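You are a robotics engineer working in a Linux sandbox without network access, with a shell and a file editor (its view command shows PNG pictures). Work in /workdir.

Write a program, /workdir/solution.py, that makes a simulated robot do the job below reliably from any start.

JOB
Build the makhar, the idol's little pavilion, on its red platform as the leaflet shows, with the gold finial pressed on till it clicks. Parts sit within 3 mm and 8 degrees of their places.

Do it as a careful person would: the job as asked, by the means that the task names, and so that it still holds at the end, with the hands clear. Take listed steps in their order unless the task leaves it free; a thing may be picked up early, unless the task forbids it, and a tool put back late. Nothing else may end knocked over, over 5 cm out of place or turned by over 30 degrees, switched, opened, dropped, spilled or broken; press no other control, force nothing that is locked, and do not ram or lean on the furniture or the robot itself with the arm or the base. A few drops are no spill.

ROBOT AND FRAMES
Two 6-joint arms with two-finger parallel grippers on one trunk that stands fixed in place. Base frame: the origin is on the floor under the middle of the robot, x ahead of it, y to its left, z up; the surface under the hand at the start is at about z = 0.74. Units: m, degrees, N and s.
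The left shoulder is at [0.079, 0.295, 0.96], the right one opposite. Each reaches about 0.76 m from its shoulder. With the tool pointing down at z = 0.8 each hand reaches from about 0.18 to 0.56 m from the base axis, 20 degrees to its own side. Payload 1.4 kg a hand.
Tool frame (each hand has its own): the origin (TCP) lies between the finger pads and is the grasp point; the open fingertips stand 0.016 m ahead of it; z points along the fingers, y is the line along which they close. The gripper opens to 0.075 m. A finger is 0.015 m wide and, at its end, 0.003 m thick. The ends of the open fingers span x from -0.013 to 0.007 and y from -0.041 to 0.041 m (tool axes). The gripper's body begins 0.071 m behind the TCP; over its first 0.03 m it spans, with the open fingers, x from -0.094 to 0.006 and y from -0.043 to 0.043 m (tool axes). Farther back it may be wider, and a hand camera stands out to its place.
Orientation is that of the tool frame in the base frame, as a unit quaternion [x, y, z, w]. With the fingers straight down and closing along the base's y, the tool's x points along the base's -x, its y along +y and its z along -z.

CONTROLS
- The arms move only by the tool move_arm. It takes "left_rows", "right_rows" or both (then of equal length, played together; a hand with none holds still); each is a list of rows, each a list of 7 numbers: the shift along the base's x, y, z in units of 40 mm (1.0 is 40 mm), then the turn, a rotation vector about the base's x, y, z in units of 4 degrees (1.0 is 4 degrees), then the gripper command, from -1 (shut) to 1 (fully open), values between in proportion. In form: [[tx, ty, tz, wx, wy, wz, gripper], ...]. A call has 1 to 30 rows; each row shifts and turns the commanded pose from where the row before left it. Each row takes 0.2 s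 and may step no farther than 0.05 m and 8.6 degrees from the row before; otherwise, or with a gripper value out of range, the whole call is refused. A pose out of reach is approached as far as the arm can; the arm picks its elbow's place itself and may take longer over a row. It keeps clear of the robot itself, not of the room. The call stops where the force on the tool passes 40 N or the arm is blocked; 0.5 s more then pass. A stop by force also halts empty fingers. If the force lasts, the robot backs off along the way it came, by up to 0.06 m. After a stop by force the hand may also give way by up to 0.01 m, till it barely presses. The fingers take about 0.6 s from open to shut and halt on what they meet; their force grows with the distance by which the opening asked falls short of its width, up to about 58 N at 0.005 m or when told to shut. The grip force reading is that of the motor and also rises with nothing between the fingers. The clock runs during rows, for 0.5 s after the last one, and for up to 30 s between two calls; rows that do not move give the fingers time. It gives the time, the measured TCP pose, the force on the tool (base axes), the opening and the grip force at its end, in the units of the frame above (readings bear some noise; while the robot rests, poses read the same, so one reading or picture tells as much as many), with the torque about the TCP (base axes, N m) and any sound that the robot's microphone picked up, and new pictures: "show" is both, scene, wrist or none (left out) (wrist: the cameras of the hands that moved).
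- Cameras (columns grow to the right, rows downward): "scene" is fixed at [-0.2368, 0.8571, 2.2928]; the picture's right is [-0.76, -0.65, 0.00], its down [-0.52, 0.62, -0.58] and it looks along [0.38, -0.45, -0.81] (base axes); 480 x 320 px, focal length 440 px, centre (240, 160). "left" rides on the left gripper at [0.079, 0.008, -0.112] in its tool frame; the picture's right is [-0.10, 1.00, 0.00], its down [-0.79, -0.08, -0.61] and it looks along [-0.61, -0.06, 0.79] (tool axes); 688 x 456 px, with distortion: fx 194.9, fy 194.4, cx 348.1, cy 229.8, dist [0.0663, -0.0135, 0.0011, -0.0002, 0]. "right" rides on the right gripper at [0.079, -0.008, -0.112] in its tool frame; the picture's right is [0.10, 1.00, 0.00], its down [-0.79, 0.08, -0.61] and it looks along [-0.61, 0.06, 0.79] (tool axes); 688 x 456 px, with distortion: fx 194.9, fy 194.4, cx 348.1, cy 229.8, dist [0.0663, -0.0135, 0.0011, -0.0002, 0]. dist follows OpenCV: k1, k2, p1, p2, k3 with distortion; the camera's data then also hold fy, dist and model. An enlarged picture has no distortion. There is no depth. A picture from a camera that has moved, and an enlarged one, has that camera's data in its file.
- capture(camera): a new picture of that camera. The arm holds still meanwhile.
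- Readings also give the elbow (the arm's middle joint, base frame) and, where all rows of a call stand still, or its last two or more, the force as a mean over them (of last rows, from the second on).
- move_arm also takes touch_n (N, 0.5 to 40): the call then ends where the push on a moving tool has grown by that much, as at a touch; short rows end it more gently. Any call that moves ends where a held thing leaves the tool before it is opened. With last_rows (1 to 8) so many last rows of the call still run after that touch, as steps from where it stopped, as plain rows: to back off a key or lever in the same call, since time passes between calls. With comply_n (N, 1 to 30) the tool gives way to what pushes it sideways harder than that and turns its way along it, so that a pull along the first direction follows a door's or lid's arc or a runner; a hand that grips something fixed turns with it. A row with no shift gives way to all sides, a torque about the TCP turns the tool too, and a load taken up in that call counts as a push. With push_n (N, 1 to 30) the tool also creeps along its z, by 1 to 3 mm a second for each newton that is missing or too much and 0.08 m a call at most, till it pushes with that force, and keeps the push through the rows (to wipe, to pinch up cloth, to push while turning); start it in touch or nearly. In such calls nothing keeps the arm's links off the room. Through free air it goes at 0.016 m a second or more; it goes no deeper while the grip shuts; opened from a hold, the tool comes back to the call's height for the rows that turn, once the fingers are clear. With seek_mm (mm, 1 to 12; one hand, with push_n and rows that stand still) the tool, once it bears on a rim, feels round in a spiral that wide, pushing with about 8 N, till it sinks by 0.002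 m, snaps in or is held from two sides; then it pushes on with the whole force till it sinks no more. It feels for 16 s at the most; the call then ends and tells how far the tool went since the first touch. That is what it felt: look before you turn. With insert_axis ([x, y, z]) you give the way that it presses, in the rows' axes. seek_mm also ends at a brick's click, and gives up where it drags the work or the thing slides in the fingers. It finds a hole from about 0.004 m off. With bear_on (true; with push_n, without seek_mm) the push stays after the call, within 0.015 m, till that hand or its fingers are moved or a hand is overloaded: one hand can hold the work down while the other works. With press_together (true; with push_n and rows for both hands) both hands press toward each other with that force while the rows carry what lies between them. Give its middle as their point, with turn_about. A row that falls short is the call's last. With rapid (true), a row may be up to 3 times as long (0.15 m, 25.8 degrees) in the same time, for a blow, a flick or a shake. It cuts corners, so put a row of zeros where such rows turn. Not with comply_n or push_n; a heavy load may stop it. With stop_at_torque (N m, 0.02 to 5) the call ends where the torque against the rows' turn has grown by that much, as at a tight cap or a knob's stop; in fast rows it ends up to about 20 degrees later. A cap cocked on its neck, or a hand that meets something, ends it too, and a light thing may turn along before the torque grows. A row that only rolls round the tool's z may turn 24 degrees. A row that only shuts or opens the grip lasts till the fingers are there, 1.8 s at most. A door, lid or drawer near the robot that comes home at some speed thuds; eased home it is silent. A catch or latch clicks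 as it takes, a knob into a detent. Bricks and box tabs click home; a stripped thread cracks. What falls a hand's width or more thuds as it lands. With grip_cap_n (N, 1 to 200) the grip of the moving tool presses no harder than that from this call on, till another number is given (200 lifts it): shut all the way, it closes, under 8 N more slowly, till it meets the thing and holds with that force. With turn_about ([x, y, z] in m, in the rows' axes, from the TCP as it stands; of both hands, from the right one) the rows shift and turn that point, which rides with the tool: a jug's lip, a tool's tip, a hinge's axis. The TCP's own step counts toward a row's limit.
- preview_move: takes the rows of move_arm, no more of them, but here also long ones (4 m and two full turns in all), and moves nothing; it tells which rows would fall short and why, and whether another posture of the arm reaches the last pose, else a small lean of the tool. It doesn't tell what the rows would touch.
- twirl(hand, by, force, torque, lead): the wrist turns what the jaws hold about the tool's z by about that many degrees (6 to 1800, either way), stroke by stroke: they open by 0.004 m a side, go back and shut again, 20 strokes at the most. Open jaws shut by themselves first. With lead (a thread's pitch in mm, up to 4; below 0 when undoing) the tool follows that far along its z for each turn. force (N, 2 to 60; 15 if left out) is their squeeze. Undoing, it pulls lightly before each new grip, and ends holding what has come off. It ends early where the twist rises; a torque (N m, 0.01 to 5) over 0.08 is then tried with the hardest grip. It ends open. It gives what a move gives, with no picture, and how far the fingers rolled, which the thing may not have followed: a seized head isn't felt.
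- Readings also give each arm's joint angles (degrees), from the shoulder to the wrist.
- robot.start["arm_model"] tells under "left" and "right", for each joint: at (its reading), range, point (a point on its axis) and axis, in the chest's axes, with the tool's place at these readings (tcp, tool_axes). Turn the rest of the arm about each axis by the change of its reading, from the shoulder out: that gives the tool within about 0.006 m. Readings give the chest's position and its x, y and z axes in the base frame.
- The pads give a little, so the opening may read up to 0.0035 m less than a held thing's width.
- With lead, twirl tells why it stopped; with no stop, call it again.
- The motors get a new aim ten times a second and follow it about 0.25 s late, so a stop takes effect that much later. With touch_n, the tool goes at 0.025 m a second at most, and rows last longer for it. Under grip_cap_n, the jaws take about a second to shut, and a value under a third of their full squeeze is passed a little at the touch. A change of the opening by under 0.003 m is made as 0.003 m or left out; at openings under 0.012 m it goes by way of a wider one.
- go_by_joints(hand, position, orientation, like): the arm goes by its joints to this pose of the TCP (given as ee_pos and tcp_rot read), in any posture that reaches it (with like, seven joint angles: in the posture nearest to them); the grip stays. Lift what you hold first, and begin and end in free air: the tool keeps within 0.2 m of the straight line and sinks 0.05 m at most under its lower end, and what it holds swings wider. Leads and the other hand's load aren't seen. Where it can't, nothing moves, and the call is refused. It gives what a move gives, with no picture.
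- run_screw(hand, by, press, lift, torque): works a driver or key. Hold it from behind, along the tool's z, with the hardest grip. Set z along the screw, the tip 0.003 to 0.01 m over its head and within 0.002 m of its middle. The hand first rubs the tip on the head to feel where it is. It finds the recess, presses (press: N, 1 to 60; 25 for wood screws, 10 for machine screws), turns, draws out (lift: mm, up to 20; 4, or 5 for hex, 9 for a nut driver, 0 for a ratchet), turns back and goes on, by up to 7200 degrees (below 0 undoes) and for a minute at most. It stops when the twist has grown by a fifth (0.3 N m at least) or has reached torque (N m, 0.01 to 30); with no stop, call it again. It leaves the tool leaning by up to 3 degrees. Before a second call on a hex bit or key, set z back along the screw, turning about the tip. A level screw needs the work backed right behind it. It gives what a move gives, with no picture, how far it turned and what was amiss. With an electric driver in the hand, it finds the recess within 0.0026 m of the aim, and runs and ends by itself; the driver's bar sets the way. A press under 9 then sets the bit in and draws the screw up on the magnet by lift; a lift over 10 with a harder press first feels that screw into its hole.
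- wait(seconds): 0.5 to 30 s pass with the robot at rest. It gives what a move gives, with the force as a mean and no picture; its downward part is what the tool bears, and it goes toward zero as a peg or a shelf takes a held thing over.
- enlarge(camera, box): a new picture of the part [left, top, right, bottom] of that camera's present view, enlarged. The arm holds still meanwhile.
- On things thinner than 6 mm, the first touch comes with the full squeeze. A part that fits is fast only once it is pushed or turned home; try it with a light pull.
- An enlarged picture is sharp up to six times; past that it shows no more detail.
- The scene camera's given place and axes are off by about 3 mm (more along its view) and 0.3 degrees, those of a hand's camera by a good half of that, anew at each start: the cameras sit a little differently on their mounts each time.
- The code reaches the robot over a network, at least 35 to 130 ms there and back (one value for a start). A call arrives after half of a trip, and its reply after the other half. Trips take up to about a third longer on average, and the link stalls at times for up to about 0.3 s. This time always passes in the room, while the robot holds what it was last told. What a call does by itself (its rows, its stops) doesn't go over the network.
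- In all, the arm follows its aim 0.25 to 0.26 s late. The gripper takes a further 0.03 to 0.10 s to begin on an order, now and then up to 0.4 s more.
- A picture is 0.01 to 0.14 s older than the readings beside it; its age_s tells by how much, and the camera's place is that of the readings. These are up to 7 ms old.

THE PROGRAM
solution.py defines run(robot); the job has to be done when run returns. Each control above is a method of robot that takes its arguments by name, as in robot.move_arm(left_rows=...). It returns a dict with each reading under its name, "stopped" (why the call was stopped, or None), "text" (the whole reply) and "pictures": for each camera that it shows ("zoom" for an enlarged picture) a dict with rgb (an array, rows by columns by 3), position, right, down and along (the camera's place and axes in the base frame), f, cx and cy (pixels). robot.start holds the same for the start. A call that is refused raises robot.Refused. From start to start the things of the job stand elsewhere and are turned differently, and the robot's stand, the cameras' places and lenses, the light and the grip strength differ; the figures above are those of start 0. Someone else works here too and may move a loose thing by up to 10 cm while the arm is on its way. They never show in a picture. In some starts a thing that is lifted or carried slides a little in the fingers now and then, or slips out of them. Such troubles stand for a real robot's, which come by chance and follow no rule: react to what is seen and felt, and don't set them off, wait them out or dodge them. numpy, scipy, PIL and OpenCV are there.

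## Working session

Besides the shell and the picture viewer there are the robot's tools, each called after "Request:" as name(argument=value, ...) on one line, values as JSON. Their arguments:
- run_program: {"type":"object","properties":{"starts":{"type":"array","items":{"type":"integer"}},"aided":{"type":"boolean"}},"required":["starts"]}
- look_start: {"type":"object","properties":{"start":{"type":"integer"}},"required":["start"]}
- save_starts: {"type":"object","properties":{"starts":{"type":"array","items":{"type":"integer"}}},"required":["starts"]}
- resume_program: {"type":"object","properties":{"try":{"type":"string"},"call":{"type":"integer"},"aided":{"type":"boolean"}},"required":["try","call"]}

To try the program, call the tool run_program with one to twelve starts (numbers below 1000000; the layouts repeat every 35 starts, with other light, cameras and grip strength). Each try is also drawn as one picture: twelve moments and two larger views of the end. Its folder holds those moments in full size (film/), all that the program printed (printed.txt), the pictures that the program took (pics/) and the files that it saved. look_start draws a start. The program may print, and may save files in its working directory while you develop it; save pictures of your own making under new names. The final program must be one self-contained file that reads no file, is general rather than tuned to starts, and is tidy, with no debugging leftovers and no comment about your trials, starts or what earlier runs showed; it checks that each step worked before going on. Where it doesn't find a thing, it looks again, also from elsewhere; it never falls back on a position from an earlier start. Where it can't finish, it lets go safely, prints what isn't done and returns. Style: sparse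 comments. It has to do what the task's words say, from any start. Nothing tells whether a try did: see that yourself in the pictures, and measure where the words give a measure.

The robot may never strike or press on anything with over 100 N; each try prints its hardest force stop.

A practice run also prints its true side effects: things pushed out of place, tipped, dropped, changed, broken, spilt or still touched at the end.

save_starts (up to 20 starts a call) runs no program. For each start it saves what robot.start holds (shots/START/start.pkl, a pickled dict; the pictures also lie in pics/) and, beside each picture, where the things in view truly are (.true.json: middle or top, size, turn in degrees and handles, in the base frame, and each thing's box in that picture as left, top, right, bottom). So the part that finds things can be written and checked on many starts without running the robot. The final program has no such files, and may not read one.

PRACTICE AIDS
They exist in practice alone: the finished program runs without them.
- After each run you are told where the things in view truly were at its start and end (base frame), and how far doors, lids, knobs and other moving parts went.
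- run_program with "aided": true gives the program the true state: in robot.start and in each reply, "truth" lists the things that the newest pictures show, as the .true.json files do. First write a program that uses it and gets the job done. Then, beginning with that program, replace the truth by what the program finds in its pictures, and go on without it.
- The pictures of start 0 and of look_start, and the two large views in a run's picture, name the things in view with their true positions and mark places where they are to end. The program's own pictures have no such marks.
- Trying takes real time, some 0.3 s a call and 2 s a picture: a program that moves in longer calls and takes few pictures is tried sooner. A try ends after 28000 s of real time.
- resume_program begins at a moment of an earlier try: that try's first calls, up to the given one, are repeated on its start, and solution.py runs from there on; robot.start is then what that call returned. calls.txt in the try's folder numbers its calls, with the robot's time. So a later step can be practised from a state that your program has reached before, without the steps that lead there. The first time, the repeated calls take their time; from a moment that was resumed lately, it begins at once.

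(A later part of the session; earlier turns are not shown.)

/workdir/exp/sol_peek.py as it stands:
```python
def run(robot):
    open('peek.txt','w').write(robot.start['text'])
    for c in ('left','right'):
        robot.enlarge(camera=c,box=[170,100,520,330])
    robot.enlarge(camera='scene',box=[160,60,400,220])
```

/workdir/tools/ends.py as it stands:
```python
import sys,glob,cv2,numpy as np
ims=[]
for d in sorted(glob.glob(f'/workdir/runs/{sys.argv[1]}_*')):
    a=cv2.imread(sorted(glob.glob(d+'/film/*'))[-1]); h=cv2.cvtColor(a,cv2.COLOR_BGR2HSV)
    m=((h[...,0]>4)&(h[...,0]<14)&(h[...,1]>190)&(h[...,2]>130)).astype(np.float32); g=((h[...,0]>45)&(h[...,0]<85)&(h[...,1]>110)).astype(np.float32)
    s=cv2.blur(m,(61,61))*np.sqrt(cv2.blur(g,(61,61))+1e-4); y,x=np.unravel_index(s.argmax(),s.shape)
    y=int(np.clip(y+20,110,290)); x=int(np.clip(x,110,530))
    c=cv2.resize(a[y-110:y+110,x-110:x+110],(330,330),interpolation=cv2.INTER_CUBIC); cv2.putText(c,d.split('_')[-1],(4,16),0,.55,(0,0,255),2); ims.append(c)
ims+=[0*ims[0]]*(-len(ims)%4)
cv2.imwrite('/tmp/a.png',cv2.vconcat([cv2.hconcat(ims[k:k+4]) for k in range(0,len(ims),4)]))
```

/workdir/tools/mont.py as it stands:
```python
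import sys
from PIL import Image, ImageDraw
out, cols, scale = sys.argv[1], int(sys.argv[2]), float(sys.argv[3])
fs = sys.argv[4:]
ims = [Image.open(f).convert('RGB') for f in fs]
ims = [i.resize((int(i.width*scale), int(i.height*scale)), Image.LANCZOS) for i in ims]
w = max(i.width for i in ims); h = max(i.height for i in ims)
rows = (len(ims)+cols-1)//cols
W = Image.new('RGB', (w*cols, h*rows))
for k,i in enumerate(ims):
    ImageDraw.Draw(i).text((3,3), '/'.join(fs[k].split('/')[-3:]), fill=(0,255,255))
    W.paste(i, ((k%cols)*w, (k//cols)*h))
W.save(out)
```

View /tmp/c.png

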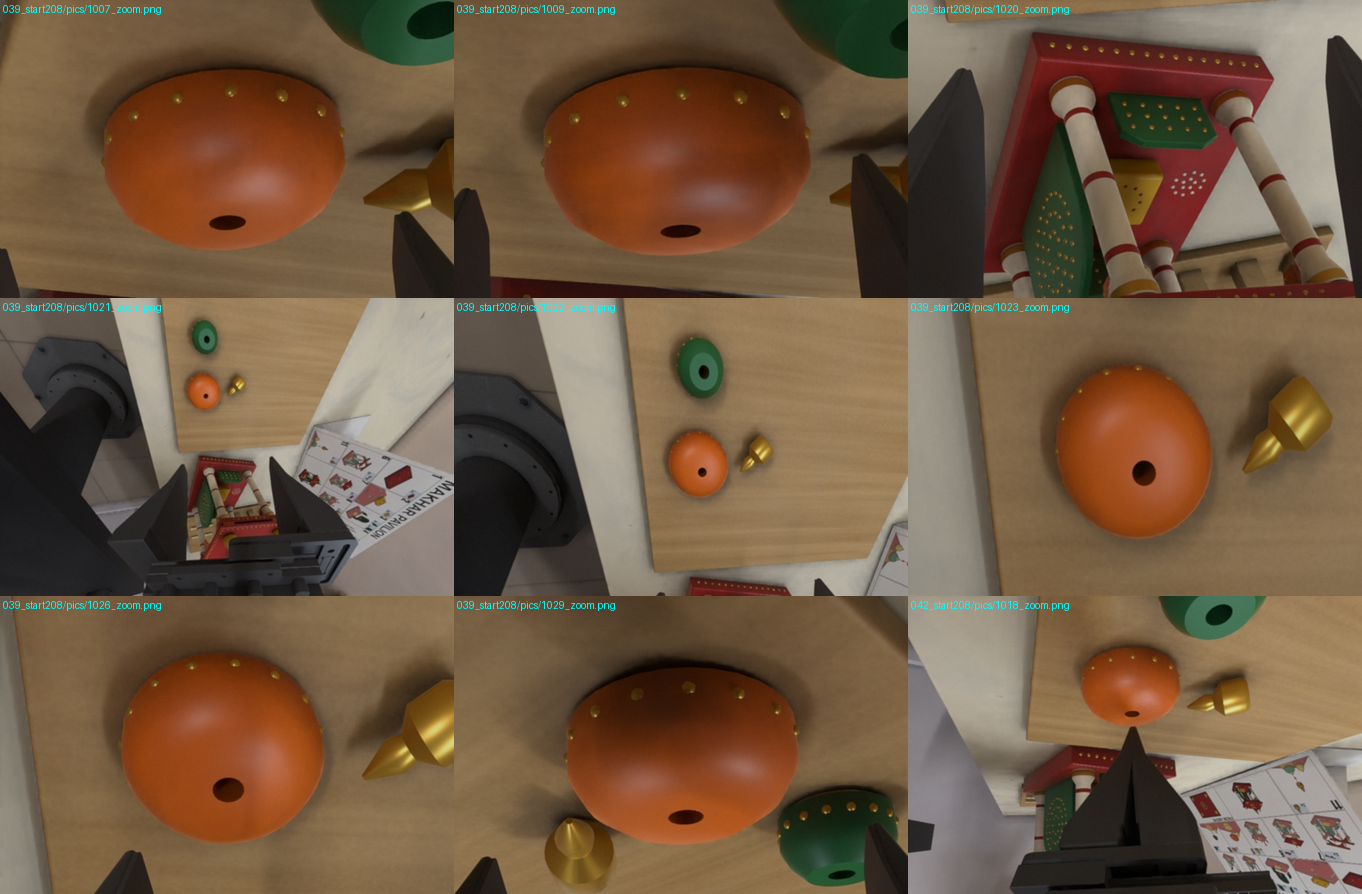

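Request:
run_program(starts=[247,251,252,254,256,261,264,265,271,276,277,280])

```text
start 247: the program ran to its end; ended at 963 s after 1026 calls; force stops 0; side effects: none; picture: runs/043_start247/film.png
truly, at the start (base frame, m): red platform middle [0.464, 0.014, 0.759], turned -102.0 degrees; yellow seat middle [0.301, 0.184, 0.759], turned 50.0 degrees; green back panel middle [0.483, -0.385, 0.812], turned 0.0 degrees; green railing middle [0.438, -0.175, 0.779], turned -90.0 degrees; green railing middle [0.438, -0.275, 0.779], turned -90.0 degrees; cream pillar middle [0.61, -0.395, 0.859], turned -90.0 degrees; cream pillar middle [0.61, -0.315, 0.859], turned -90.0 degrees; cream pillar middle [0.61, -0.235, 0.859], turned -90.0 degrees; cream pillar middle [0.61, -0.155, 0.859], turned -90.0 degrees; red beam middle [0.334, -0.225, 0.766], turned -90.0 degrees; orange arch middle [0.493, -0.23, 0.783], turned -90.0 degrees; red beam middle [0.388, -0.225, 0.766], turned -90.0 degrees; orange arch middle [0.549, -0.23, 0.783], turned -90.0 degrees; red roof middle [0.543, 0.265, 0.794], turned -90.0 degrees; yellow corner dome middle [0.314, 0.441, 0.768], turned -72.0 degrees; yellow corner dome middle [0.351, 0.5, 0.756], turned -177.0 degrees
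truly, at the end (base frame, m): red platform middle [0.464, 0.014, 0.759], turned -102.0 degrees; yellow seat middle [0.468, 0.013, 0.777], turned 168.0 degrees; green back panel middle [0.517, 0.003, 0.816], turned 78.0 degrees; green railing middle [0.48, 0.09, 0.783], turned -12.0 degrees; green railing middle [0.447, -0.062, 0.783], turned 168.0 degrees; cream pillar middle [0.426, 0.102, 0.857], turned -27.0 degrees; cream pillar middle [0.502, -0.073, 0.857], turned -57.0 degrees; cream pillar middle [0.394, -0.051, 0.857], turned -12.0 degrees; cream pillar middle [0.534, 0.079, 0.857], turned -102.0 degrees; red beam middle [0.48, 0.09, 0.924], turned -12.0 degrees; orange arch middle [0.518, 0.003, 0.915], turned -102.0 degrees; red beam middle [0.448, -0.062, 0.924], turned 168.0 degrees; orange arch middle [0.41, 0.025, 0.915], turned -102.0 degrees; red roof middle [0.463, 0.014, 0.984], turned -102.0 degrees; yellow corner dome middle [0.394, -0.051, 0.964], turned 7.0 degrees; yellow corner dome middle [0.426, 0.102, 0.964], turned -52.0 degrees
Finished: every part is in its place and the finial clicked.

start 251: the program ran to its end; ended at 1145 s after 1116 calls; force stops 0; side effects: none; picture: runs/043_start251/film.png
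truly, at the start (base frame, m): red platform middle [0.46, -0.044, 0.759], turned -95.0 degrees; yellow seat middle [0.353, 0.14, 0.761], turned -90.0 degrees; green back panel middle [0.483, -0.435, 0.812], turned 0.0 degrees; green railing middle [0.438, -0.225, 0.779], turned -90.0 degrees; green railing middle [0.438, -0.325, 0.779], turned -90.0 degrees; cream pillar middle [0.61, -0.445, 0.859], turned -90.0 degrees; cream pillar middle [0.61, -0.365, 0.859], turned -90.0 degrees; cream pillar middle [0.61, -0.285, 0.859], turned -90.0 degrees; cream pillar middle [0.61, -0.205, 0.859], turned -90.0 degrees; red beam middle [0.334, -0.275, 0.766], turned -90.0 degrees; orange arch middle [0.493, -0.28, 0.783], turned -90.0 degrees; red beam middle [0.388, -0.275, 0.766], turned -90.0 degrees; orange arch middle [0.549, -0.28, 0.783], turned -90.0 degrees; red roof middle [0.543, 0.215, 0.794], turned -90.0 degrees; yellow corner dome middle [0.539, 0.445, 0.756], turned -44.0 degrees; yellow corner dome middle [0.539, 0.35, 0.768], turned -16.0 degrees
truly, at the end (base frame, m): red platform middle [0.47, -0.061, 0.759], turned -95.0 degrees; yellow seat middle [0.475, -0.061, 0.777], turned 175.0 degrees; green back panel middle [0.525, -0.066, 0.816], turned 85.0 degrees; green railing middle [0.477, 0.017, 0.783], turned 175.0 degrees; green railing middle [0.463, -0.139, 0.783], turned -5.0 degrees; cream pillar middle [0.532, 0.012, 0.857], turned -64.0 degrees; cream pillar middle [0.408, -0.133, 0.857], turned -109.0 degrees; cream pillar middle [0.518, -0.143, 0.857], turned -80.0 degrees; cream pillar middle [0.422, 0.022, 0.857], turned -80.0 degrees; red beam middle [0.477, 0.017, 0.924], turned -5.0 degrees; orange arch middle [0.525, -0.066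, 0.915], turned -95.0 degrees; red beam middle [0.464, -0.139, 0.924], turned 175.0 degrees; orange arch middle [0.415, -0.056, 0.915], turned -95.0 degrees; red roof middle [0.47, -0.06, 0.984], turned -95.0 degrees; yellow corner dome middle [0.531, 0.012, 0.964], turned -91.0 degrees; yellow corner dome middle [0.518, -0.143, 0.964], turned -8.0 degrees
Finished: every part is in its place and the finial clicked.

start 252: the program ran to its end; ended at 977 s after 1040 calls; force stops 0; side effects: none; picture: runs/043_start252/film.png
truly, at the start (base frame, m): red platform middle [0.472, -0.083, 0.759], turned -86.0 degrees; yellow seat middle [0.278, 0.089, 0.761], turned -107.0 degrees; green back panel middle [0.433, -0.485, 0.812], turned 0.0 degrees; green railing middle [0.388, -0.275, 0.779], turned -90.0 degrees; green railing middle [0.388, -0.375, 0.779], turned -90.0 degrees; cream pillar middle [0.56, -0.495, 0.859], turned -90.0 degrees; cream pillar middle [0.56, -0.415, 0.859], turned -90.0 degrees; cream pillar middle [0.56, -0.335, 0.859], turned -90.0 degrees; cream pillar middle [0.56, -0.255, 0.859], turned -90.0 degrees; red beam middle [0.284, -0.325, 0.766], turned -90.0 degrees; orange arch middle [0.443, -0.33, 0.783], turned -90.0 degrees; red beam middle [0.338, -0.325, 0.766], turned -90.0 degrees; orange arch middle [0.499, -0.33, 0.783], turned -90.0 degrees; red roof middle [0.493, 0.165, 0.794], turned -90.0 degrees; yellow corner dome middle [0.354, 0.401, 0.756], turned 110.0 degrees; yellow corner dome middle [0.309, 0.333, 0.768], turned 17.0 degrees
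truly, at the end (base frame, m): red platform middle [0.47, -0.084, 0.759], turned -87.0 degrees; yellow seat middle [0.475, -0.083, 0.777], turned -177.0 degrees; green back panel middle [0.525, -0.08, 0.816], turned 93.0 degrees; green railing middle [0.474, -0.161, 0.783], turned -177.0 degrees; green railing middle [0.466, -0.006, 0.783], turned 3.0 degrees; cream pillar middle [0.521, -0.002, 0.857], turned -57.0 degrees; cream pillar middle [0.529, -0.158, 0.857], turned -72.0 degrees; cream pillar middle [0.419, -0.165, 0.857], turned -116.0 degrees; cream pillar middle [0.411, -0.008, 0.857], turned -87.0 degrees; red beam middle [0.475, -0.161, 0.924], turned -177.0 degrees; orange arch middle [0.525, -0.08, 0.915], turned -87.0 degrees; orange arch middle [0.415, -0.087, 0.915], turned -87.0 degrees; red roof middle [0.469, -0.084, 0.984], turned -87.0 degrees; yellow corner dome middle [0.411, -0.008, 0.964], turned 121.0 degrees; yellow corner dome middle [0.529, -0.158, 0.964], turned -40.0 degrees; yellow corner dome middle [0.419, -0.165, 0.964], turned 140.0 degrees
Finished: every part is in its place and the finial clicked.

start 254: the program ran to its end; ended at 953 s after 1039 calls; force stops 0; side effects: none; picture: runs/043_start254/film.png
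truly, at the start (base frame, m): red platform middle [0.482, 0.07, 0.759], turned 15.0 degrees; yellow seat middle [0.354, 0.246, 0.76], turned 57.0 degrees; green back panel middle [0.533, -0.335, 0.812], turned 0.0 degrees; green railing middle [0.488, -0.125, 0.779], turned -90.0 degrees; green railing middle [0.488, -0.225, 0.779], turned -90.0 degrees; cream pillar middle [0.66, -0.345, 0.859], turned -90.0 degrees; cream pillar middle [0.66, -0.265, 0.859], turned -90.0 degrees; cream pillar middle [0.66, -0.185, 0.859], turned -90.0 degrees; cream pillar middle [0.66, -0.105, 0.859], turned -90.0 degrees; red beam middle [0.384, -0.175, 0.766], turned -90.0 degrees; orange arch middle [0.422, -0.288, 0.765], turned 4.0 degrees; red beam middle [0.438, -0.175, 0.766], turned -90.0 degrees; orange arch middle [0.599, -0.18, 0.783], turned -90.0 degrees; red roof middle [0.593, 0.315, 0.794], turned -90.0 degrees; yellow corner dome middle [0.576, 0.45, 0.768], turned 160.0 degrees; yellow corner dome middle [0.394, 0.472, 0.768], turned 67.0 degrees
truly, at the end (base frame, m): red platform middle [0.482, 0.07, 0.759], turned 15.0 degrees; yellow seat middle [0.481, 0.074, 0.777], turned 15.0 degrees; green back panel middle [0.469, 0.123, 0.816], turned 15.0 degrees; green railing middle [0.558, 0.09, 0.783], turned -75.0 degrees; green railing middle [0.407, 0.05, 0.783], turned 105.0 degrees; cream pillar middle [0.422, -0.003, 0.857], turned -75.0 degrees; cream pillar middle [0.572, 0.037, 0.857], turned -60.0 degrees; cream pillar middle [0.393, 0.102, 0.857], turned -60.0 degrees; cream pillar middle [0.543, 0.143, 0.857], turned -35.0 degrees; red beam middle [0.407, 0.05, 0.924], turned -75.0 degrees; orange arch middle [0.497, 0.017, 0.915], turned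 -165.0 degrees; red beam middle [0.558, 0.09, 0.924], turned -75.0 degrees; orange arch middle [0.468, 0.122, 0.915], turned -165.0 degrees; red roof middle [0.483, 0.07, 0.984], turned -165.0 degrees; yellow corner dome middle [0.572, 0.037, 0.964], turned 120.0 degrees; yellow corner dome middle [0.422, -0.003, 0.964], turned 172.0 degrees
Finished: every part is in its place and the finial clicked.

start 256: the program ran to its end; ended at 1053 s after 1119 calls; force stops 0; side effects: none; picture: runs/043_start256/film.png
truly, at the start (base frame, m): red platform middle [0.467, 0.065, 0.759], turned 7.0 degrees; yellow seat middle [0.353, 0.24, 0.761], turned -90.0 degrees; green back panel middle [0.483, -0.335, 0.812], turned 0.0 degrees; green railing middle [0.438, -0.125, 0.779], turned -90.0 degrees; green railing middle [0.438, -0.225, 0.779], turned -90.0 degrees; cream pillar middle [0.61, -0.345, 0.859], turned -90.0 degrees; cream pillar middle [0.61, -0.265, 0.859], turned -90.0 degrees; cream pillar middle [0.61, -0.185, 0.859], turned -90.0 degrees; cream pillar middle [0.61, -0.105, 0.859], turned -90.0 degrees; red beam middle [0.334, -0.175, 0.766], turned -90.0 degrees; orange arch middle [0.493, -0.18, 0.783], turned -90.0 degrees; red beam middle [0.388, -0.175, 0.766], turned -90.0 degrees; orange arch middle [0.549, -0.18, 0.783], turned -90.0 degrees; red roof middle [0.543, 0.315, 0.794], turned -90.0 degrees; yellow corner dome middle [0.537, 0.555, 0.756], turned 49.0 degrees; yellow corner dome middle [0.319, 0.542, 0.756], turned 108.0 degrees
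truly, at the end (base frame, m): red platform middle [0.467, 0.065, 0.759], turned 7.0 degrees; yellow seat middle [0.466, 0.07, 0.777], turned -83.0 degrees; green back panel middle [0.46, 0.12, 0.816], turned 7.0 degrees; green railing middle [0.544, 0.075, 0.783], turned -83.0 degrees; green railing middle [0.389, 0.056, 0.783], turned -83.0 degrees; cream pillar middle [0.382, 0.11, 0.857], turned -38.0 degrees; cream pillar middle [0.551, 0.02, 0.857], turned -53.0 degrees; cream pillar middle [0.537, 0.129, 0.857], turned -23.0 degrees; cream pillar middle [0.396, 0.001, 0.857], turned -23.0 degrees; red beam middle [0.544, 0.075, 0.924], turned -83.0 degrees; orange arch middle [0.46, 0.119, 0.915], turned -173.0 degrees; red beam middle [0.389, 0.056, 0.924], turned -83.0 degrees; orange arch middle [0.474, 0.011, 0.915], turned -173.0 degrees; red roof middle [0.466, 0.065, 0.984], turned -173.0 degrees; yellow corner dome middle [0.538, 0.129, 0.964], turned -1.0 degrees; yellow corner dome middle [0.396, 0.001, 0.964], turned -156.0 degrees
Finished: every part is in its place and the finial clicked.

start 261: the program ran to its end; ended at 1074 s after 1118 calls; force stops 0; side effects: none; picture: runs/043_start261/film.png
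truly, at the start (base frame, m): red platform middle [0.465, 0.125, 0.759], turned -14.0 degrees; yellow seat middle [0.393, 0.296, 0.761], turned 80.0 degrees; green back panel middle [0.533, -0.285, 0.812], turned 0.0 degrees; green railing middle [0.488, -0.075, 0.779], turned -90.0 degrees; green railing middle [0.488, -0.175, 0.779], turned -90.0 degrees; cream pillar middle [0.66, -0.295, 0.859], turned -90.0 degrees; cream pillar middle [0.66, -0.215, 0.859], turned -90.0 degrees; cream pillar middle [0.66, -0.135, 0.859], turned -90.0 degrees; cream pillar middle [0.66, -0.055, 0.859], turned -90.0 degrees; red beam middle [0.384, -0.125, 0.766], turned -90.0 degrees; orange arch middle [0.543, -0.13, 0.783], turned -90.0 degrees; red beam middle [0.438, -0.125, 0.766], turned -90.0 degrees; orange arch middle [0.599, -0.13, 0.783], turned -90.0 degrees; red roof middle [0.593, 0.365, 0.794], turned -90.0 degrees; yellow corner dome middle [0.432, 0.608, 0.756], turned 18.0 degrees; yellow corner dome middle [0.569, 0.598, 0.756], turned 158.0 degrees
truly, at the end (base frame, m): red platform middle [0.465, 0.125, 0.759], turned -14.0 degrees; yellow seat middle [0.466, 0.13, 0.777], turned 76.0 degrees; green back panel middle [0.478, 0.179, 0.816], turned 166.0 degrees; green railing middle [0.541, 0.107, 0.783], turned -104.0 degrees; green railing middle [0.389, 0.144, 0.783], turned -104.0 degrees; cream pillar middle [0.553, 0.16, 0.857], turned -29.0 degrees; cream pillar middle [0.402, 0.198, 0.857], turned -44.0 degrees; cream pillar middle [0.527, 0.053, 0.857], turned -63.0 degrees; cream pillar middle [0.376, 0.091, 0.857], turned -74.0 degrees; red beam middle [0.54, 0.106, 0.924], turned -104.0 degrees; orange arch middle [0.477, 0.179, 0.915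], turned -14.0 degrees; red beam middle [0.389, 0.144, 0.924], turned -104.0 degrees; orange arch middle [0.452, 0.072, 0.915], turned 166.0 degrees; red roof middle [0.464, 0.125, 0.984], turned 166.0 degrees; yellow corner dome middle [0.376, 0.09, 0.964], turned 105.0 degrees; yellow corner dome middle [0.553, 0.16, 0.964], turned 118.0 degrees
Finished: every part is in its place and the finial clicked.

start 264: the program ran to its end; ended at 1084 s after 1021 calls; force stops 0; side effects: none; picture: runs/043_start264/film.png
truly, at the start (base frame, m): red platform middle [0.524, -0.09, 0.759], turned -101.0 degrees; yellow seat middle [0.353, 0.09, 0.761], turned -90.0 degrees; green back panel middle [0.483, -0.485, 0.812], turned 0.0 degrees; green railing middle [0.438, -0.275, 0.779], turned -90.0 degrees; green railing middle [0.438, -0.375, 0.779], turned -90.0 degrees; cream pillar middle [0.61, -0.495, 0.859], turned -90.0 degrees; cream pillar middle [0.61, -0.415, 0.859], turned -90.0 degrees; cream pillar middle [0.61, -0.335, 0.859], turned -90.0 degrees; cream pillar middle [0.61, -0.255, 0.859], turned -90.0 degrees; red beam middle [0.334, -0.325, 0.766], turned -90.0 degrees; orange arch middle [0.493, -0.33, 0.783], turned -90.0 degrees; red beam middle [0.388, -0.325, 0.766], turned -90.0 degrees; orange arch middle [0.582, -0.323, 0.778], turned -90.0 degrees; red roof middle [0.543, 0.165, 0.794], turned -90.0 degrees; yellow corner dome middle [0.276, 0.374, 0.752], turned 19.0 degrees; yellow corner dome middle [0.423, 0.386, 0.752], turned -15.0 degrees
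truly, at the end (base frame, m): red platform middle [0.524, -0.09, 0.759], turned -101.0 degrees; yellow seat middle [0.529, -0.09, 0.777], turned 168.0 degrees; green back panel middle [0.578, -0.101, 0.816], turned 79.0 degrees; green railing middle [0.509, -0.166, 0.783], turned 169.0 degrees; green railing middle [0.54, -0.013, 0.783], turned -11.0 degrees; cream pillar middle [0.486, -0.002, 0.857], turned -39.0 degrees; cream pillar middle [0.563, -0.177, 0.857], turned -62.0 degrees; cream pillar middle [0.594, -0.024, 0.857], turned -86.0 degrees; cream pillar middle [0.455, -0.156, 0.857], turned -116.0 degrees; red beam middle [0.54, -0.013, 0.924], turned -11.0 degrees; orange arch middle [0.579, -0.1, 0.915], turned -101.0 degrees; red beam middle [0.509, -0.167, 0.924], turned -11.0 degrees; orange arch middle [0.471, -0.079, 0.915], turned -101.0 degrees; red roof middle [0.524, -0.089, 0.984], turned -101.0 degrees; yellow corner dome middle [0.594, -0.024, 0.964], turned -158.0 degrees; yellow corner dome middle [0.486, -0.002, 0.964], turned -146.0 degrees
Finished: every part is in its place and the finial clicked.

start 265: the program ran to its end; ended at 1156 s after 1145 calls; force stops 0; side effects: none; picture: runs/043_start265/film.png
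truly, at the start (base frame, m): red platform middle [0.558, 0.109, 0.759], turned -95.0 degrees; yellow seat middle [0.403, 0.29, 0.761], turned -90.0 degrees; green back panel middle [0.512, -0.283, 0.812], turned -1.0 degrees; green railing middle [0.469, -0.072, 0.779], turned -91.0 degrees; green railing middle [0.468, -0.172, 0.779], turned -91.0 degrees; cream pillar middle [0.639, -0.294, 0.859], turned -91.0 degrees; cream pillar middle [0.64, -0.214, 0.859], turned -91.0 degrees; cream pillar middle [0.64, -0.134, 0.859], turned -91.0 degrees; cream pillar middle [0.641, -0.054, 0.859], turned -91.0 degrees; red beam middle [0.364, -0.121, 0.766], turned -91.0 degrees; orange arch middle [0.523, -0.128, 0.783], turned -91.0 degrees; red beam middle [0.418, -0.122, 0.766], turned -91.0 degrees; orange arch middle [0.727, -0.208, 0.766], turned -78.0 degrees; red roof middle [0.593, 0.365, 0.794], turned -90.0 degrees; yellow corner dome middle [0.38, 0.583, 0.756], turned -61.0 degrees; yellow corner dome middle [0.386, 0.514, 0.768], turned 129.0 degrees
truly, at the end (base frame, m): red platform middle [0.525, 0.091, 0.759], turned -95.0 degrees; yellow seat middle [0.53, 0.09, 0.777], turned -95.0 degrees; green back panel middle [0.58, 0.087, 0.816], turned 85.0 degrees; green railing middle [0.531, 0.168, 0.783], turned -4.0 degrees; green railing middle [0.519, 0.013, 0.783], turned -5.0 degrees; cream pillar middle [0.574, 0.009, 0.857], turned -65.0 degrees; cream pillar middle [0.464, 0.017, 0.857], turned -64.0 degrees; cream pillar middle [0.476, 0.173, 0.857], turned -67.0 degrees; cream pillar middle [0.586, 0.164, 0.857], turned -80.0 degrees; red beam middle [0.532, 0.168, 0.924], turned -5.0 degrees; orange arch middle [0.58, 0.086, 0.915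], turned -95.0 degrees; red beam middle [0.519, 0.013, 0.924], turned -5.0 degrees; orange arch middle [0.47, 0.095, 0.915], turned -95.0 degrees; red roof middle [0.526, 0.091, 0.984], turned -94.0 degrees; yellow corner dome middle [0.586, 0.164, 0.964], turned -124.0 degrees; yellow corner dome middle [0.464, 0.017, 0.964], turned -144.0 degrees
Finished: every part is in its place and the finial clicked.

start 271: the program ran to its end; ended at 1015 s after 1038 calls; force stops 0; side effects: none; picture: runs/043_start271/film.png
truly, at the start (base frame, m): red platform middle [0.508, 0.008, 0.759], turned -85.0 degrees; yellow seat middle [0.331, 0.201, 0.761], turned 10.0 degrees; green back panel middle [0.483, -0.385, 0.812], turned 0.0 degrees; green railing middle [0.438, -0.175, 0.779], turned -90.0 degrees; green railing middle [0.438, -0.275, 0.779], turned -90.0 degrees; cream pillar middle [0.61, -0.395, 0.859], turned -90.0 degrees; cream pillar middle [0.61, -0.315, 0.859], turned -90.0 degrees; cream pillar middle [0.61, -0.235, 0.859], turned -90.0 degrees; cream pillar middle [0.61, -0.155, 0.859], turned -90.0 degrees; red beam middle [0.334, -0.225, 0.766], turned -90.0 degrees; orange arch middle [0.493, -0.23, 0.783], turned -90.0 degrees; red beam middle [0.388, -0.225, 0.766], turned -90.0 degrees; orange arch middle [0.549, -0.23, 0.783], turned -90.0 degrees; red roof middle [0.543, 0.265, 0.794], turned -90.0 degrees; yellow corner dome middle [0.489, 0.499, 0.756], turned -18.0 degrees; yellow corner dome middle [0.378, 0.483, 0.756], turned 3.0 degrees
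truly, at the end (base frame, m): red platform middle [0.508, 0.007, 0.759], turned -85.0 degrees; yellow seat middle [0.512, 0.008, 0.777], turned -85.0 degrees; green back panel middle [0.562, 0.013, 0.816], turned 95.0 degrees; green railing middle [0.501, 0.085, 0.783], turned 5.0 degrees; green railing middle [0.514, -0.07, 0.783], turned 5.0 degrees; cream pillar middle [0.446, 0.081, 0.857], turned -25.0 degrees; cream pillar middle [0.57, -0.065, 0.857], turned -70.0 degrees; cream pillar middle [0.46, -0.075, 0.857], turned -100.0 degrees; cream pillar middle [0.556, 0.09, 0.857], turned -85.0 degrees; red beam middle [0.5, 0.085, 0.924], turned 5.0 degrees; orange arch middle [0.453, 0.003, 0.915], turned -85.0 degrees; red beam middle [0.514, -0.071, 0.924], turned -175.0 degrees; orange arch middle [0.562, 0.012, 0.915], turned -85.0 degrees; red roof middle [0.508, 0.008, 0.984], turned -85.0 degrees; yellow corner dome middle [0.569, -0.065, 0.964], turned -11.0 degrees; yellow corner dome middle [0.459, -0.075, 0.964], turned -137.0 degrees
Finished: every part is in its place and the finial clicked.

start 276: the program ran to its end; ended at 1169 s after 1181 calls; force stops 0; side effects: none; picture: runs/043_start276/film.png
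truly, at the start (base frame, m): red platform middle [0.466, -0.055, 0.759], turned 168.0 degrees; yellow seat middle [0.353, 0.14, 0.761], turned -90.0 degrees; green back panel middle [0.483, -0.435, 0.812], turned 0.0 degrees; green railing middle [0.438, -0.225, 0.779], turned -90.0 degrees; green railing middle [0.438, -0.325, 0.779], turned -90.0 degrees; cream pillar middle [0.61, -0.445, 0.859], turned -90.0 degrees; cream pillar middle [0.61, -0.365, 0.859], turned -90.0 degrees; cream pillar middle [0.61, -0.285, 0.859], turned -90.0 degrees; cream pillar middle [0.61, -0.205, 0.859], turned -90.0 degrees; red beam middle [0.334, -0.275, 0.766], turned -90.0 degrees; orange arch middle [0.493, -0.28, 0.783], turned -90.0 degrees; red beam middle [0.388, -0.275, 0.766], turned -90.0 degrees; orange arch middle [0.549, -0.28, 0.783], turned -90.0 degrees; red roof middle [0.543, 0.215, 0.794], turned -90.0 degrees; yellow corner dome middle [0.467, 0.359, 0.768], turned 111.0 degrees; yellow corner dome middle [0.373, 0.434, 0.756], turned 126.0 degrees
truly, at the end (base frame, m): red platform middle [0.466, -0.056, 0.759], turned 168.0 degrees; yellow seat middle [0.464, -0.061, 0.777], turned 168.0 degrees; green back panel middle [0.454, -0.109, 0.816], turned -12.0 degrees; green railing middle [0.542, -0.072, 0.783], turned -102.0 degrees; green railing middle [0.389, -0.04, 0.783], turned -101.0 degrees; cream pillar middle [0.553, -0.017, 0.857], turned -70.0 degrees; cream pillar middle [0.378, -0.094, 0.857], turned 3.0 degrees; cream pillar middle [0.531, -0.125, 0.857], turned -26.0 degrees; cream pillar middle [0.4, 0.014, 0.857], turned -27.0 degrees; red beam middle [0.389, -0.04, 0.924], turned 78.0 degrees; orange arch middle [0.477, -0.002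, 0.915], turned 168.0 degrees; red beam middle [0.542, -0.071, 0.924], turned -102.0 degrees; orange arch middle [0.455, -0.109, 0.915], turned 168.0 degrees; red roof middle [0.466, -0.055, 0.984], turned 168.0 degrees; yellow corner dome middle [0.532, -0.125, 0.964], turned 41.0 degrees; yellow corner dome middle [0.379, -0.093, 0.964], turned 103.0 degrees
Finished: every part is in its place and the finial clicked.

start 277: the program ran to its end; ended at 941 s after 1043 calls; force stops 0; side effects: none; picture: runs/043_start277/film.png
truly, at the start (base frame, m): red platform middle [0.516, 0.005, 0.759], turned 78.0 degrees; yellow seat middle [0.35, 0.198, 0.761], turned -90.0 degrees; green back panel middle [0.483, -0.385, 0.812], turned 0.0 degrees; green railing middle [0.438, -0.175, 0.779], turned -90.0 degrees; green railing middle [0.438, -0.275, 0.779], turned -90.0 degrees; cream pillar middle [0.61, -0.395, 0.859], turned -90.0 degrees; cream pillar middle [0.61, -0.315, 0.859], turned -90.0 degrees; cream pillar middle [0.61, -0.235, 0.859], turned -90.0 degrees; cream pillar middle [0.61, -0.155, 0.859], turned -90.0 degrees; red beam middle [0.334, -0.225, 0.766], turned -90.0 degrees; orange arch middle [0.493, -0.23, 0.783], turned -90.0 degrees; red beam middle [0.388, -0.225, 0.766], turned -90.0 degrees; orange arch middle [0.549, -0.23, 0.783], turned -90.0 degrees; red roof middle [0.539, 0.275, 0.794], turned -90.0 degrees; yellow corner dome middle [0.414, 0.355, 0.768], turned 152.0 degrees; yellow corner dome middle [0.465, 0.412, 0.768], turned 147.0 degrees
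truly, at the end (base frame, m): red platform middle [0.516, 0.005, 0.759], turned 78.0 degrees; yellow seat middle [0.511, 0.006, 0.777], turned -12.0 degrees; green back panel middle [0.462, 0.016, 0.816], turned 78.0 degrees; green railing middle [0.533, 0.082, 0.783], turned -12.0 degrees; green railing middle [0.499, -0.071, 0.783], turned -12.0 degrees; cream pillar middle [0.479, 0.093, 0.857], turned -75.0 degrees; cream pillar middle [0.553, -0.083, 0.857], turned -72.0 degrees; cream pillar middle [0.445, -0.059, 0.857], turned -27.0 degrees; cream pillar middle [0.586, 0.07, 0.857], turned -42.0 degrees; red beam middle [0.533, 0.081, 0.924], turned -12.0 degrees; orange arch middle [0.57, -0.006, 0.915], turned -102.0 degrees; red beam middle [0.499, -0.071, 0.924], turned 168.0 degrees; orange arch middle [0.462, 0.017, 0.915], turned -102.0 degrees; red roof middle [0.516, 0.006, 0.984], turned -102.0 degrees; yellow corner dome middle [0.445, -0.059, 0.964], turned 53.0 degrees; yellow corner dome middle [0.553, -0.083, 0.964], turned 156.0 degrees
Finished: every part is in its place and the finial clicked.

start 280: the program ran to its end; ended at 1190 s after 1156 calls; force stops 0; side effects: none; picture: runs/043_start280/film.png
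truly, at the start (base frame, m): red platform middle [0.49, 0.071, 0.759], turned -92.0 degrees; yellow seat middle [0.322, 0.242, 0.761], turned -16.0 degrees; green back panel middle [0.483, -0.335, 0.812], turned 0.0 degrees; green railing middle [0.438, -0.125, 0.779], turned -90.0 degrees; green railing middle [0.438, -0.225, 0.779], turned -90.0 degrees; cream pillar middle [0.61, -0.345, 0.859], turned -90.0 degrees; cream pillar middle [0.61, -0.265, 0.859], turned -90.0 degrees; cream pillar middle [0.61, -0.185, 0.859], turned -90.0 degrees; cream pillar middle [0.61, -0.105, 0.859], turned -90.0 degrees; red beam middle [0.334, -0.175, 0.766], turned -90.0 degrees; orange arch middle [0.493, -0.18, 0.783], turned -90.0 degrees; red beam middle [0.388, -0.175, 0.766], turned -90.0 degrees; orange arch middle [0.549, -0.18, 0.783], turned -90.0 degrees; red roof middle [0.543, 0.315, 0.794], turned -90.0 degrees; yellow corner dome middle [0.345, 0.467, 0.768], turned 77.0 degrees; yellow corner dome middle [0.47, 0.474, 0.768], turned -78.0 degrees
truly, at the end (base frame, m): red platform middle [0.491, 0.071, 0.759], turned -92.0 degrees; yellow seat middle [0.496, 0.071, 0.777], turned 88.0 degrees; green back panel middle [0.545, 0.069, 0.816], turned 88.0 degrees; green railing middle [0.494, 0.149, 0.783], turned -2.0 degrees; green railing middle [0.488, -0.007, 0.783], turned -3.0 degrees; cream pillar middle [0.542, -0.009, 0.857], turned -64.0 degrees; cream pillar middle [0.432, -0.004, 0.857], turned -34.0 degrees; cream pillar middle [0.439, 0.151, 0.857], turned -63.0 degrees; cream pillar middle [0.549, 0.147, 0.857], turned -78.0 degrees; red beam middle [0.494, 0.149, 0.924], turned -3.0 degrees; orange arch middle [0.546, 0.069, 0.915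], turned -92.0 degrees; red beam middle [0.487, -0.006, 0.924], turned -2.0 degrees; orange arch middle [0.436, 0.073, 0.915], turned -92.0 degrees; red roof middle [0.49, 0.072, 0.984], turned -92.0 degrees; yellow corner dome middle [0.432, -0.004, 0.964], turned -172.0 degrees; yellow corner dome middle [0.549, 0.147, 0.964], turned -118.0 degrees
Finished: every part is in its place and the finial clicked.
```

```bash
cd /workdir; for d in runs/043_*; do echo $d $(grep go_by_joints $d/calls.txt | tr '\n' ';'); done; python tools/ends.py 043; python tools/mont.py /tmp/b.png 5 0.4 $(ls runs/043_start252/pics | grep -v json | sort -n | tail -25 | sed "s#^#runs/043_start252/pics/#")
```

```text
runs/043_start247
runs/043_start251
runs/043_start252
runs/043_start254 184 125.1 s go_by_joints;188 130.0 s go_by_joints;
runs/043_start256
runs/043_start261
runs/043_start264
runs/043_start265
runs/043_start271
runs/043_start276
runs/043_start277 677 582.5 s go_by_joints;735 637.4 s go_by_joints;
runs/043_start280
```

View /tmp/a.png

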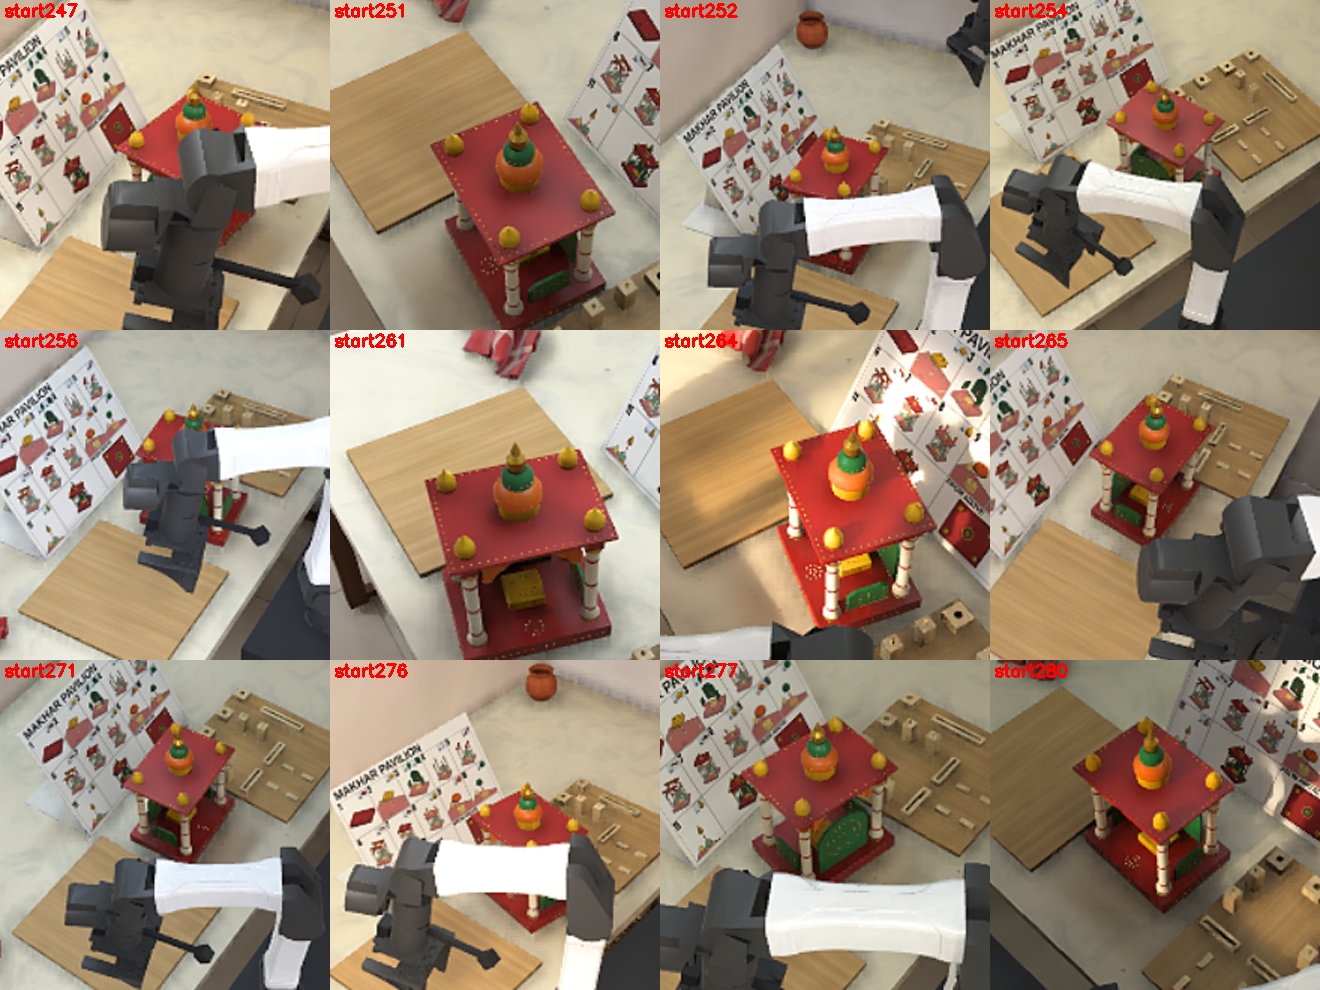

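View /tmp/b.png

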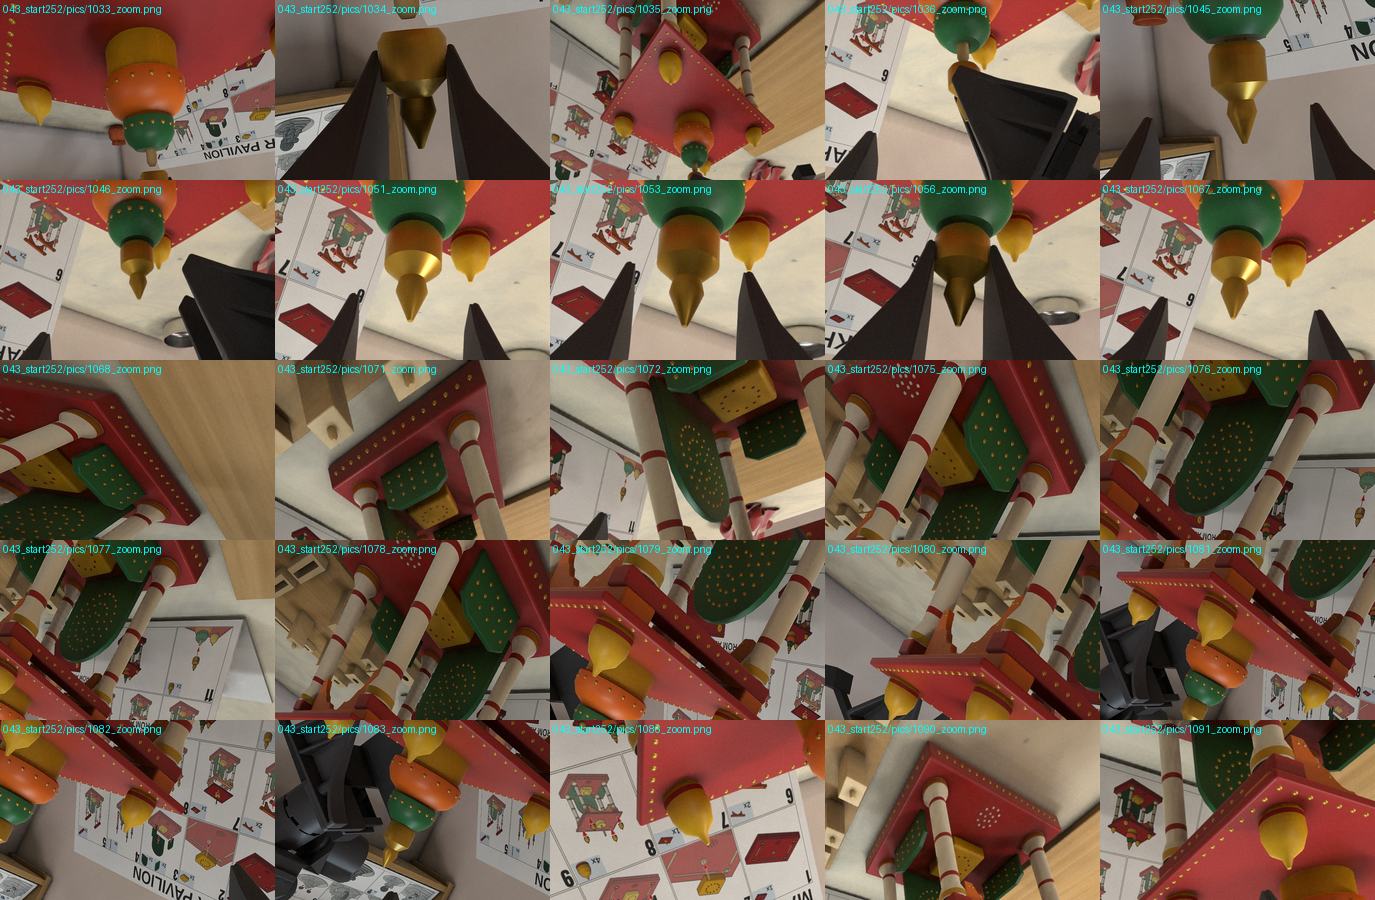

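```bash
cd /workdir && cat > /tmp/near.py <<'E'
import sys,glob,os
out=[]
for s,c,a,b in ((254,184,4,6),(277,677,4,6)):
    d=f'runs/043_start{s}'
    calls=[l.split() for l in open(d+'/calls.txt')]
    print(';'.join(' '.join(l) for l in calls if l[0].isdigit() and c-14<int(l[0])<c+4),file=sys.stderr)
    n=sum(1 for l in calls if l[0].isdigit() and int(l[0])<c and l[-1] in('enlarge','capture'))
    ps=sorted([p for p in glob.glob(d+'/pics/*.png') if int(os.path.basename(p).split('_')[0])>0],key=lambda p:int(os.path.basename(p).split('_')[0]))
    out+=ps[n-a:n+b]
ps=sorted(glob.glob('runs/043_start256/pics/*.png'),key=lambda p:int(os.path.basename(p).split('_')[0]))
print(*out,*ps[-10:])
E
python tools/mont.py /tmp/b.png 5 0.4 $(python /tmp/near.py)
```

```text
171 111.8 s move_arm;172 111.9 s enlarge;173 112.0 s preview_move;174 113.8 s move_arm;175 113.8 s enlarge;176 115.2 s move_arm;177 115.3 s enlarge;178 117.2 s move_arm;179 118.1 s move_arm;180 119.5 s move_arm;181 120.9 s move_arm;182 121.1 s preview_move;183 124.3 s move_arm;184 125.1 s go_by_joints;185 125.1 s enlarge;186 125.3 s preview_move;187 129.2 s move_arm
664 567.6 s move_arm;665 568.8 s move_arm;666 570.3 s move_arm;667 571.5 s move_arm;668 572.9 s move_arm;669 572.9 s enlarge;670 573.7 s preview_move;671 576.8 s move_arm;672 576.8 s enlarge;673 577.2 s preview_move;674 578.9 s move_arm;675 579.0 s preview_move;676 581.8 s move_arm;677 582.5 s go_by_joints;678 582.6 s enlarge;679 582.6 s enlarge;680 582.7 s enlarge
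```

View /tmp/b.png

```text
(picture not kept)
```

```bash
cd /workdir && cp exp/sol_peek.py solution.py
```

```text
(no output)
```

Request:
resume_program(try="043_start254", call=178)

```text
start 254: the program ran to its end; ended at 117 s after 3 calls; force stops 0; side effects: makhar rail is still touched; picture: runs/044_start254/film.png
truly, at the start (base frame, m): red platform middle [0.482, 0.07, 0.759], turned 15.0 degrees; yellow seat middle [0.354, 0.246, 0.76], turned 57.0 degrees; green back panel middle [0.533, -0.335, 0.812], turned 0.0 degrees; green railing middle [0.488, -0.125, 0.779], turned -90.0 degrees; green railing middle [0.488, -0.225, 0.779], turned -90.0 degrees; cream pillar middle [0.66, -0.345, 0.859], turned -90.0 degrees; cream pillar middle [0.66, -0.265, 0.859], turned -90.0 degrees; cream pillar middle [0.66, -0.185, 0.859], turned -90.0 degrees; cream pillar middle [0.66, -0.105, 0.859], turned -90.0 degrees; red beam middle [0.384, -0.175, 0.766], turned -90.0 degrees; orange arch middle [0.422, -0.288, 0.765], turned 4.0 degrees; red beam middle [0.438, -0.175, 0.766], turned -90.0 degrees; orange arch middle [0.599, -0.18, 0.783], turned -90.0 degrees; red roof middle [0.593, 0.315, 0.794], turned -90.0 degrees; yellow corner dome middle [0.576, 0.45, 0.768], turned 160.0 degrees; yellow corner dome middle [0.394, 0.472, 0.768], turned 67.0 degrees
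truly, at the end (base frame, m): red platform middle [0.482, 0.07, 0.759], turned 15.0 degrees; yellow seat middle [0.481, 0.074, 0.777], turned 15.0 degrees; green back panel middle [0.533, -0.335, 0.812], turned 0.0 degrees; green railing middle [0.3, -0.033, 1.005], turned 20.0 degrees; green railing middle [0.488, -0.225, 0.779], turned -90.0 degrees; cream pillar middle [0.66, -0.345, 0.859], turned -90.0 degrees; cream pillar middle [0.66, -0.265, 0.859], turned -90.0 degrees; cream pillar middle [0.66, -0.185, 0.859], turned -90.0 degrees; cream pillar middle [0.66, -0.105, 0.859], turned -90.0 degrees; red beam middle [0.384, -0.175, 0.766], turned -90.0 degrees; orange arch middle [0.422, -0.288, 0.765], turned 4.0 degrees; red beam middle [0.438, -0.175, 0.766], turned -90.0 degrees; orange arch middle [0.599, -0.18, 0.783], turned -90.0 degrees; red roof middle [0.593, 0.315, 0.794], turned -90.0 degrees; yellow corner dome middle [0.576, 0.45, 0.768], turned 160.0 degrees; yellow corner dome middle [0.394, 0.472, 0.768], turned 67.0 degrees
```

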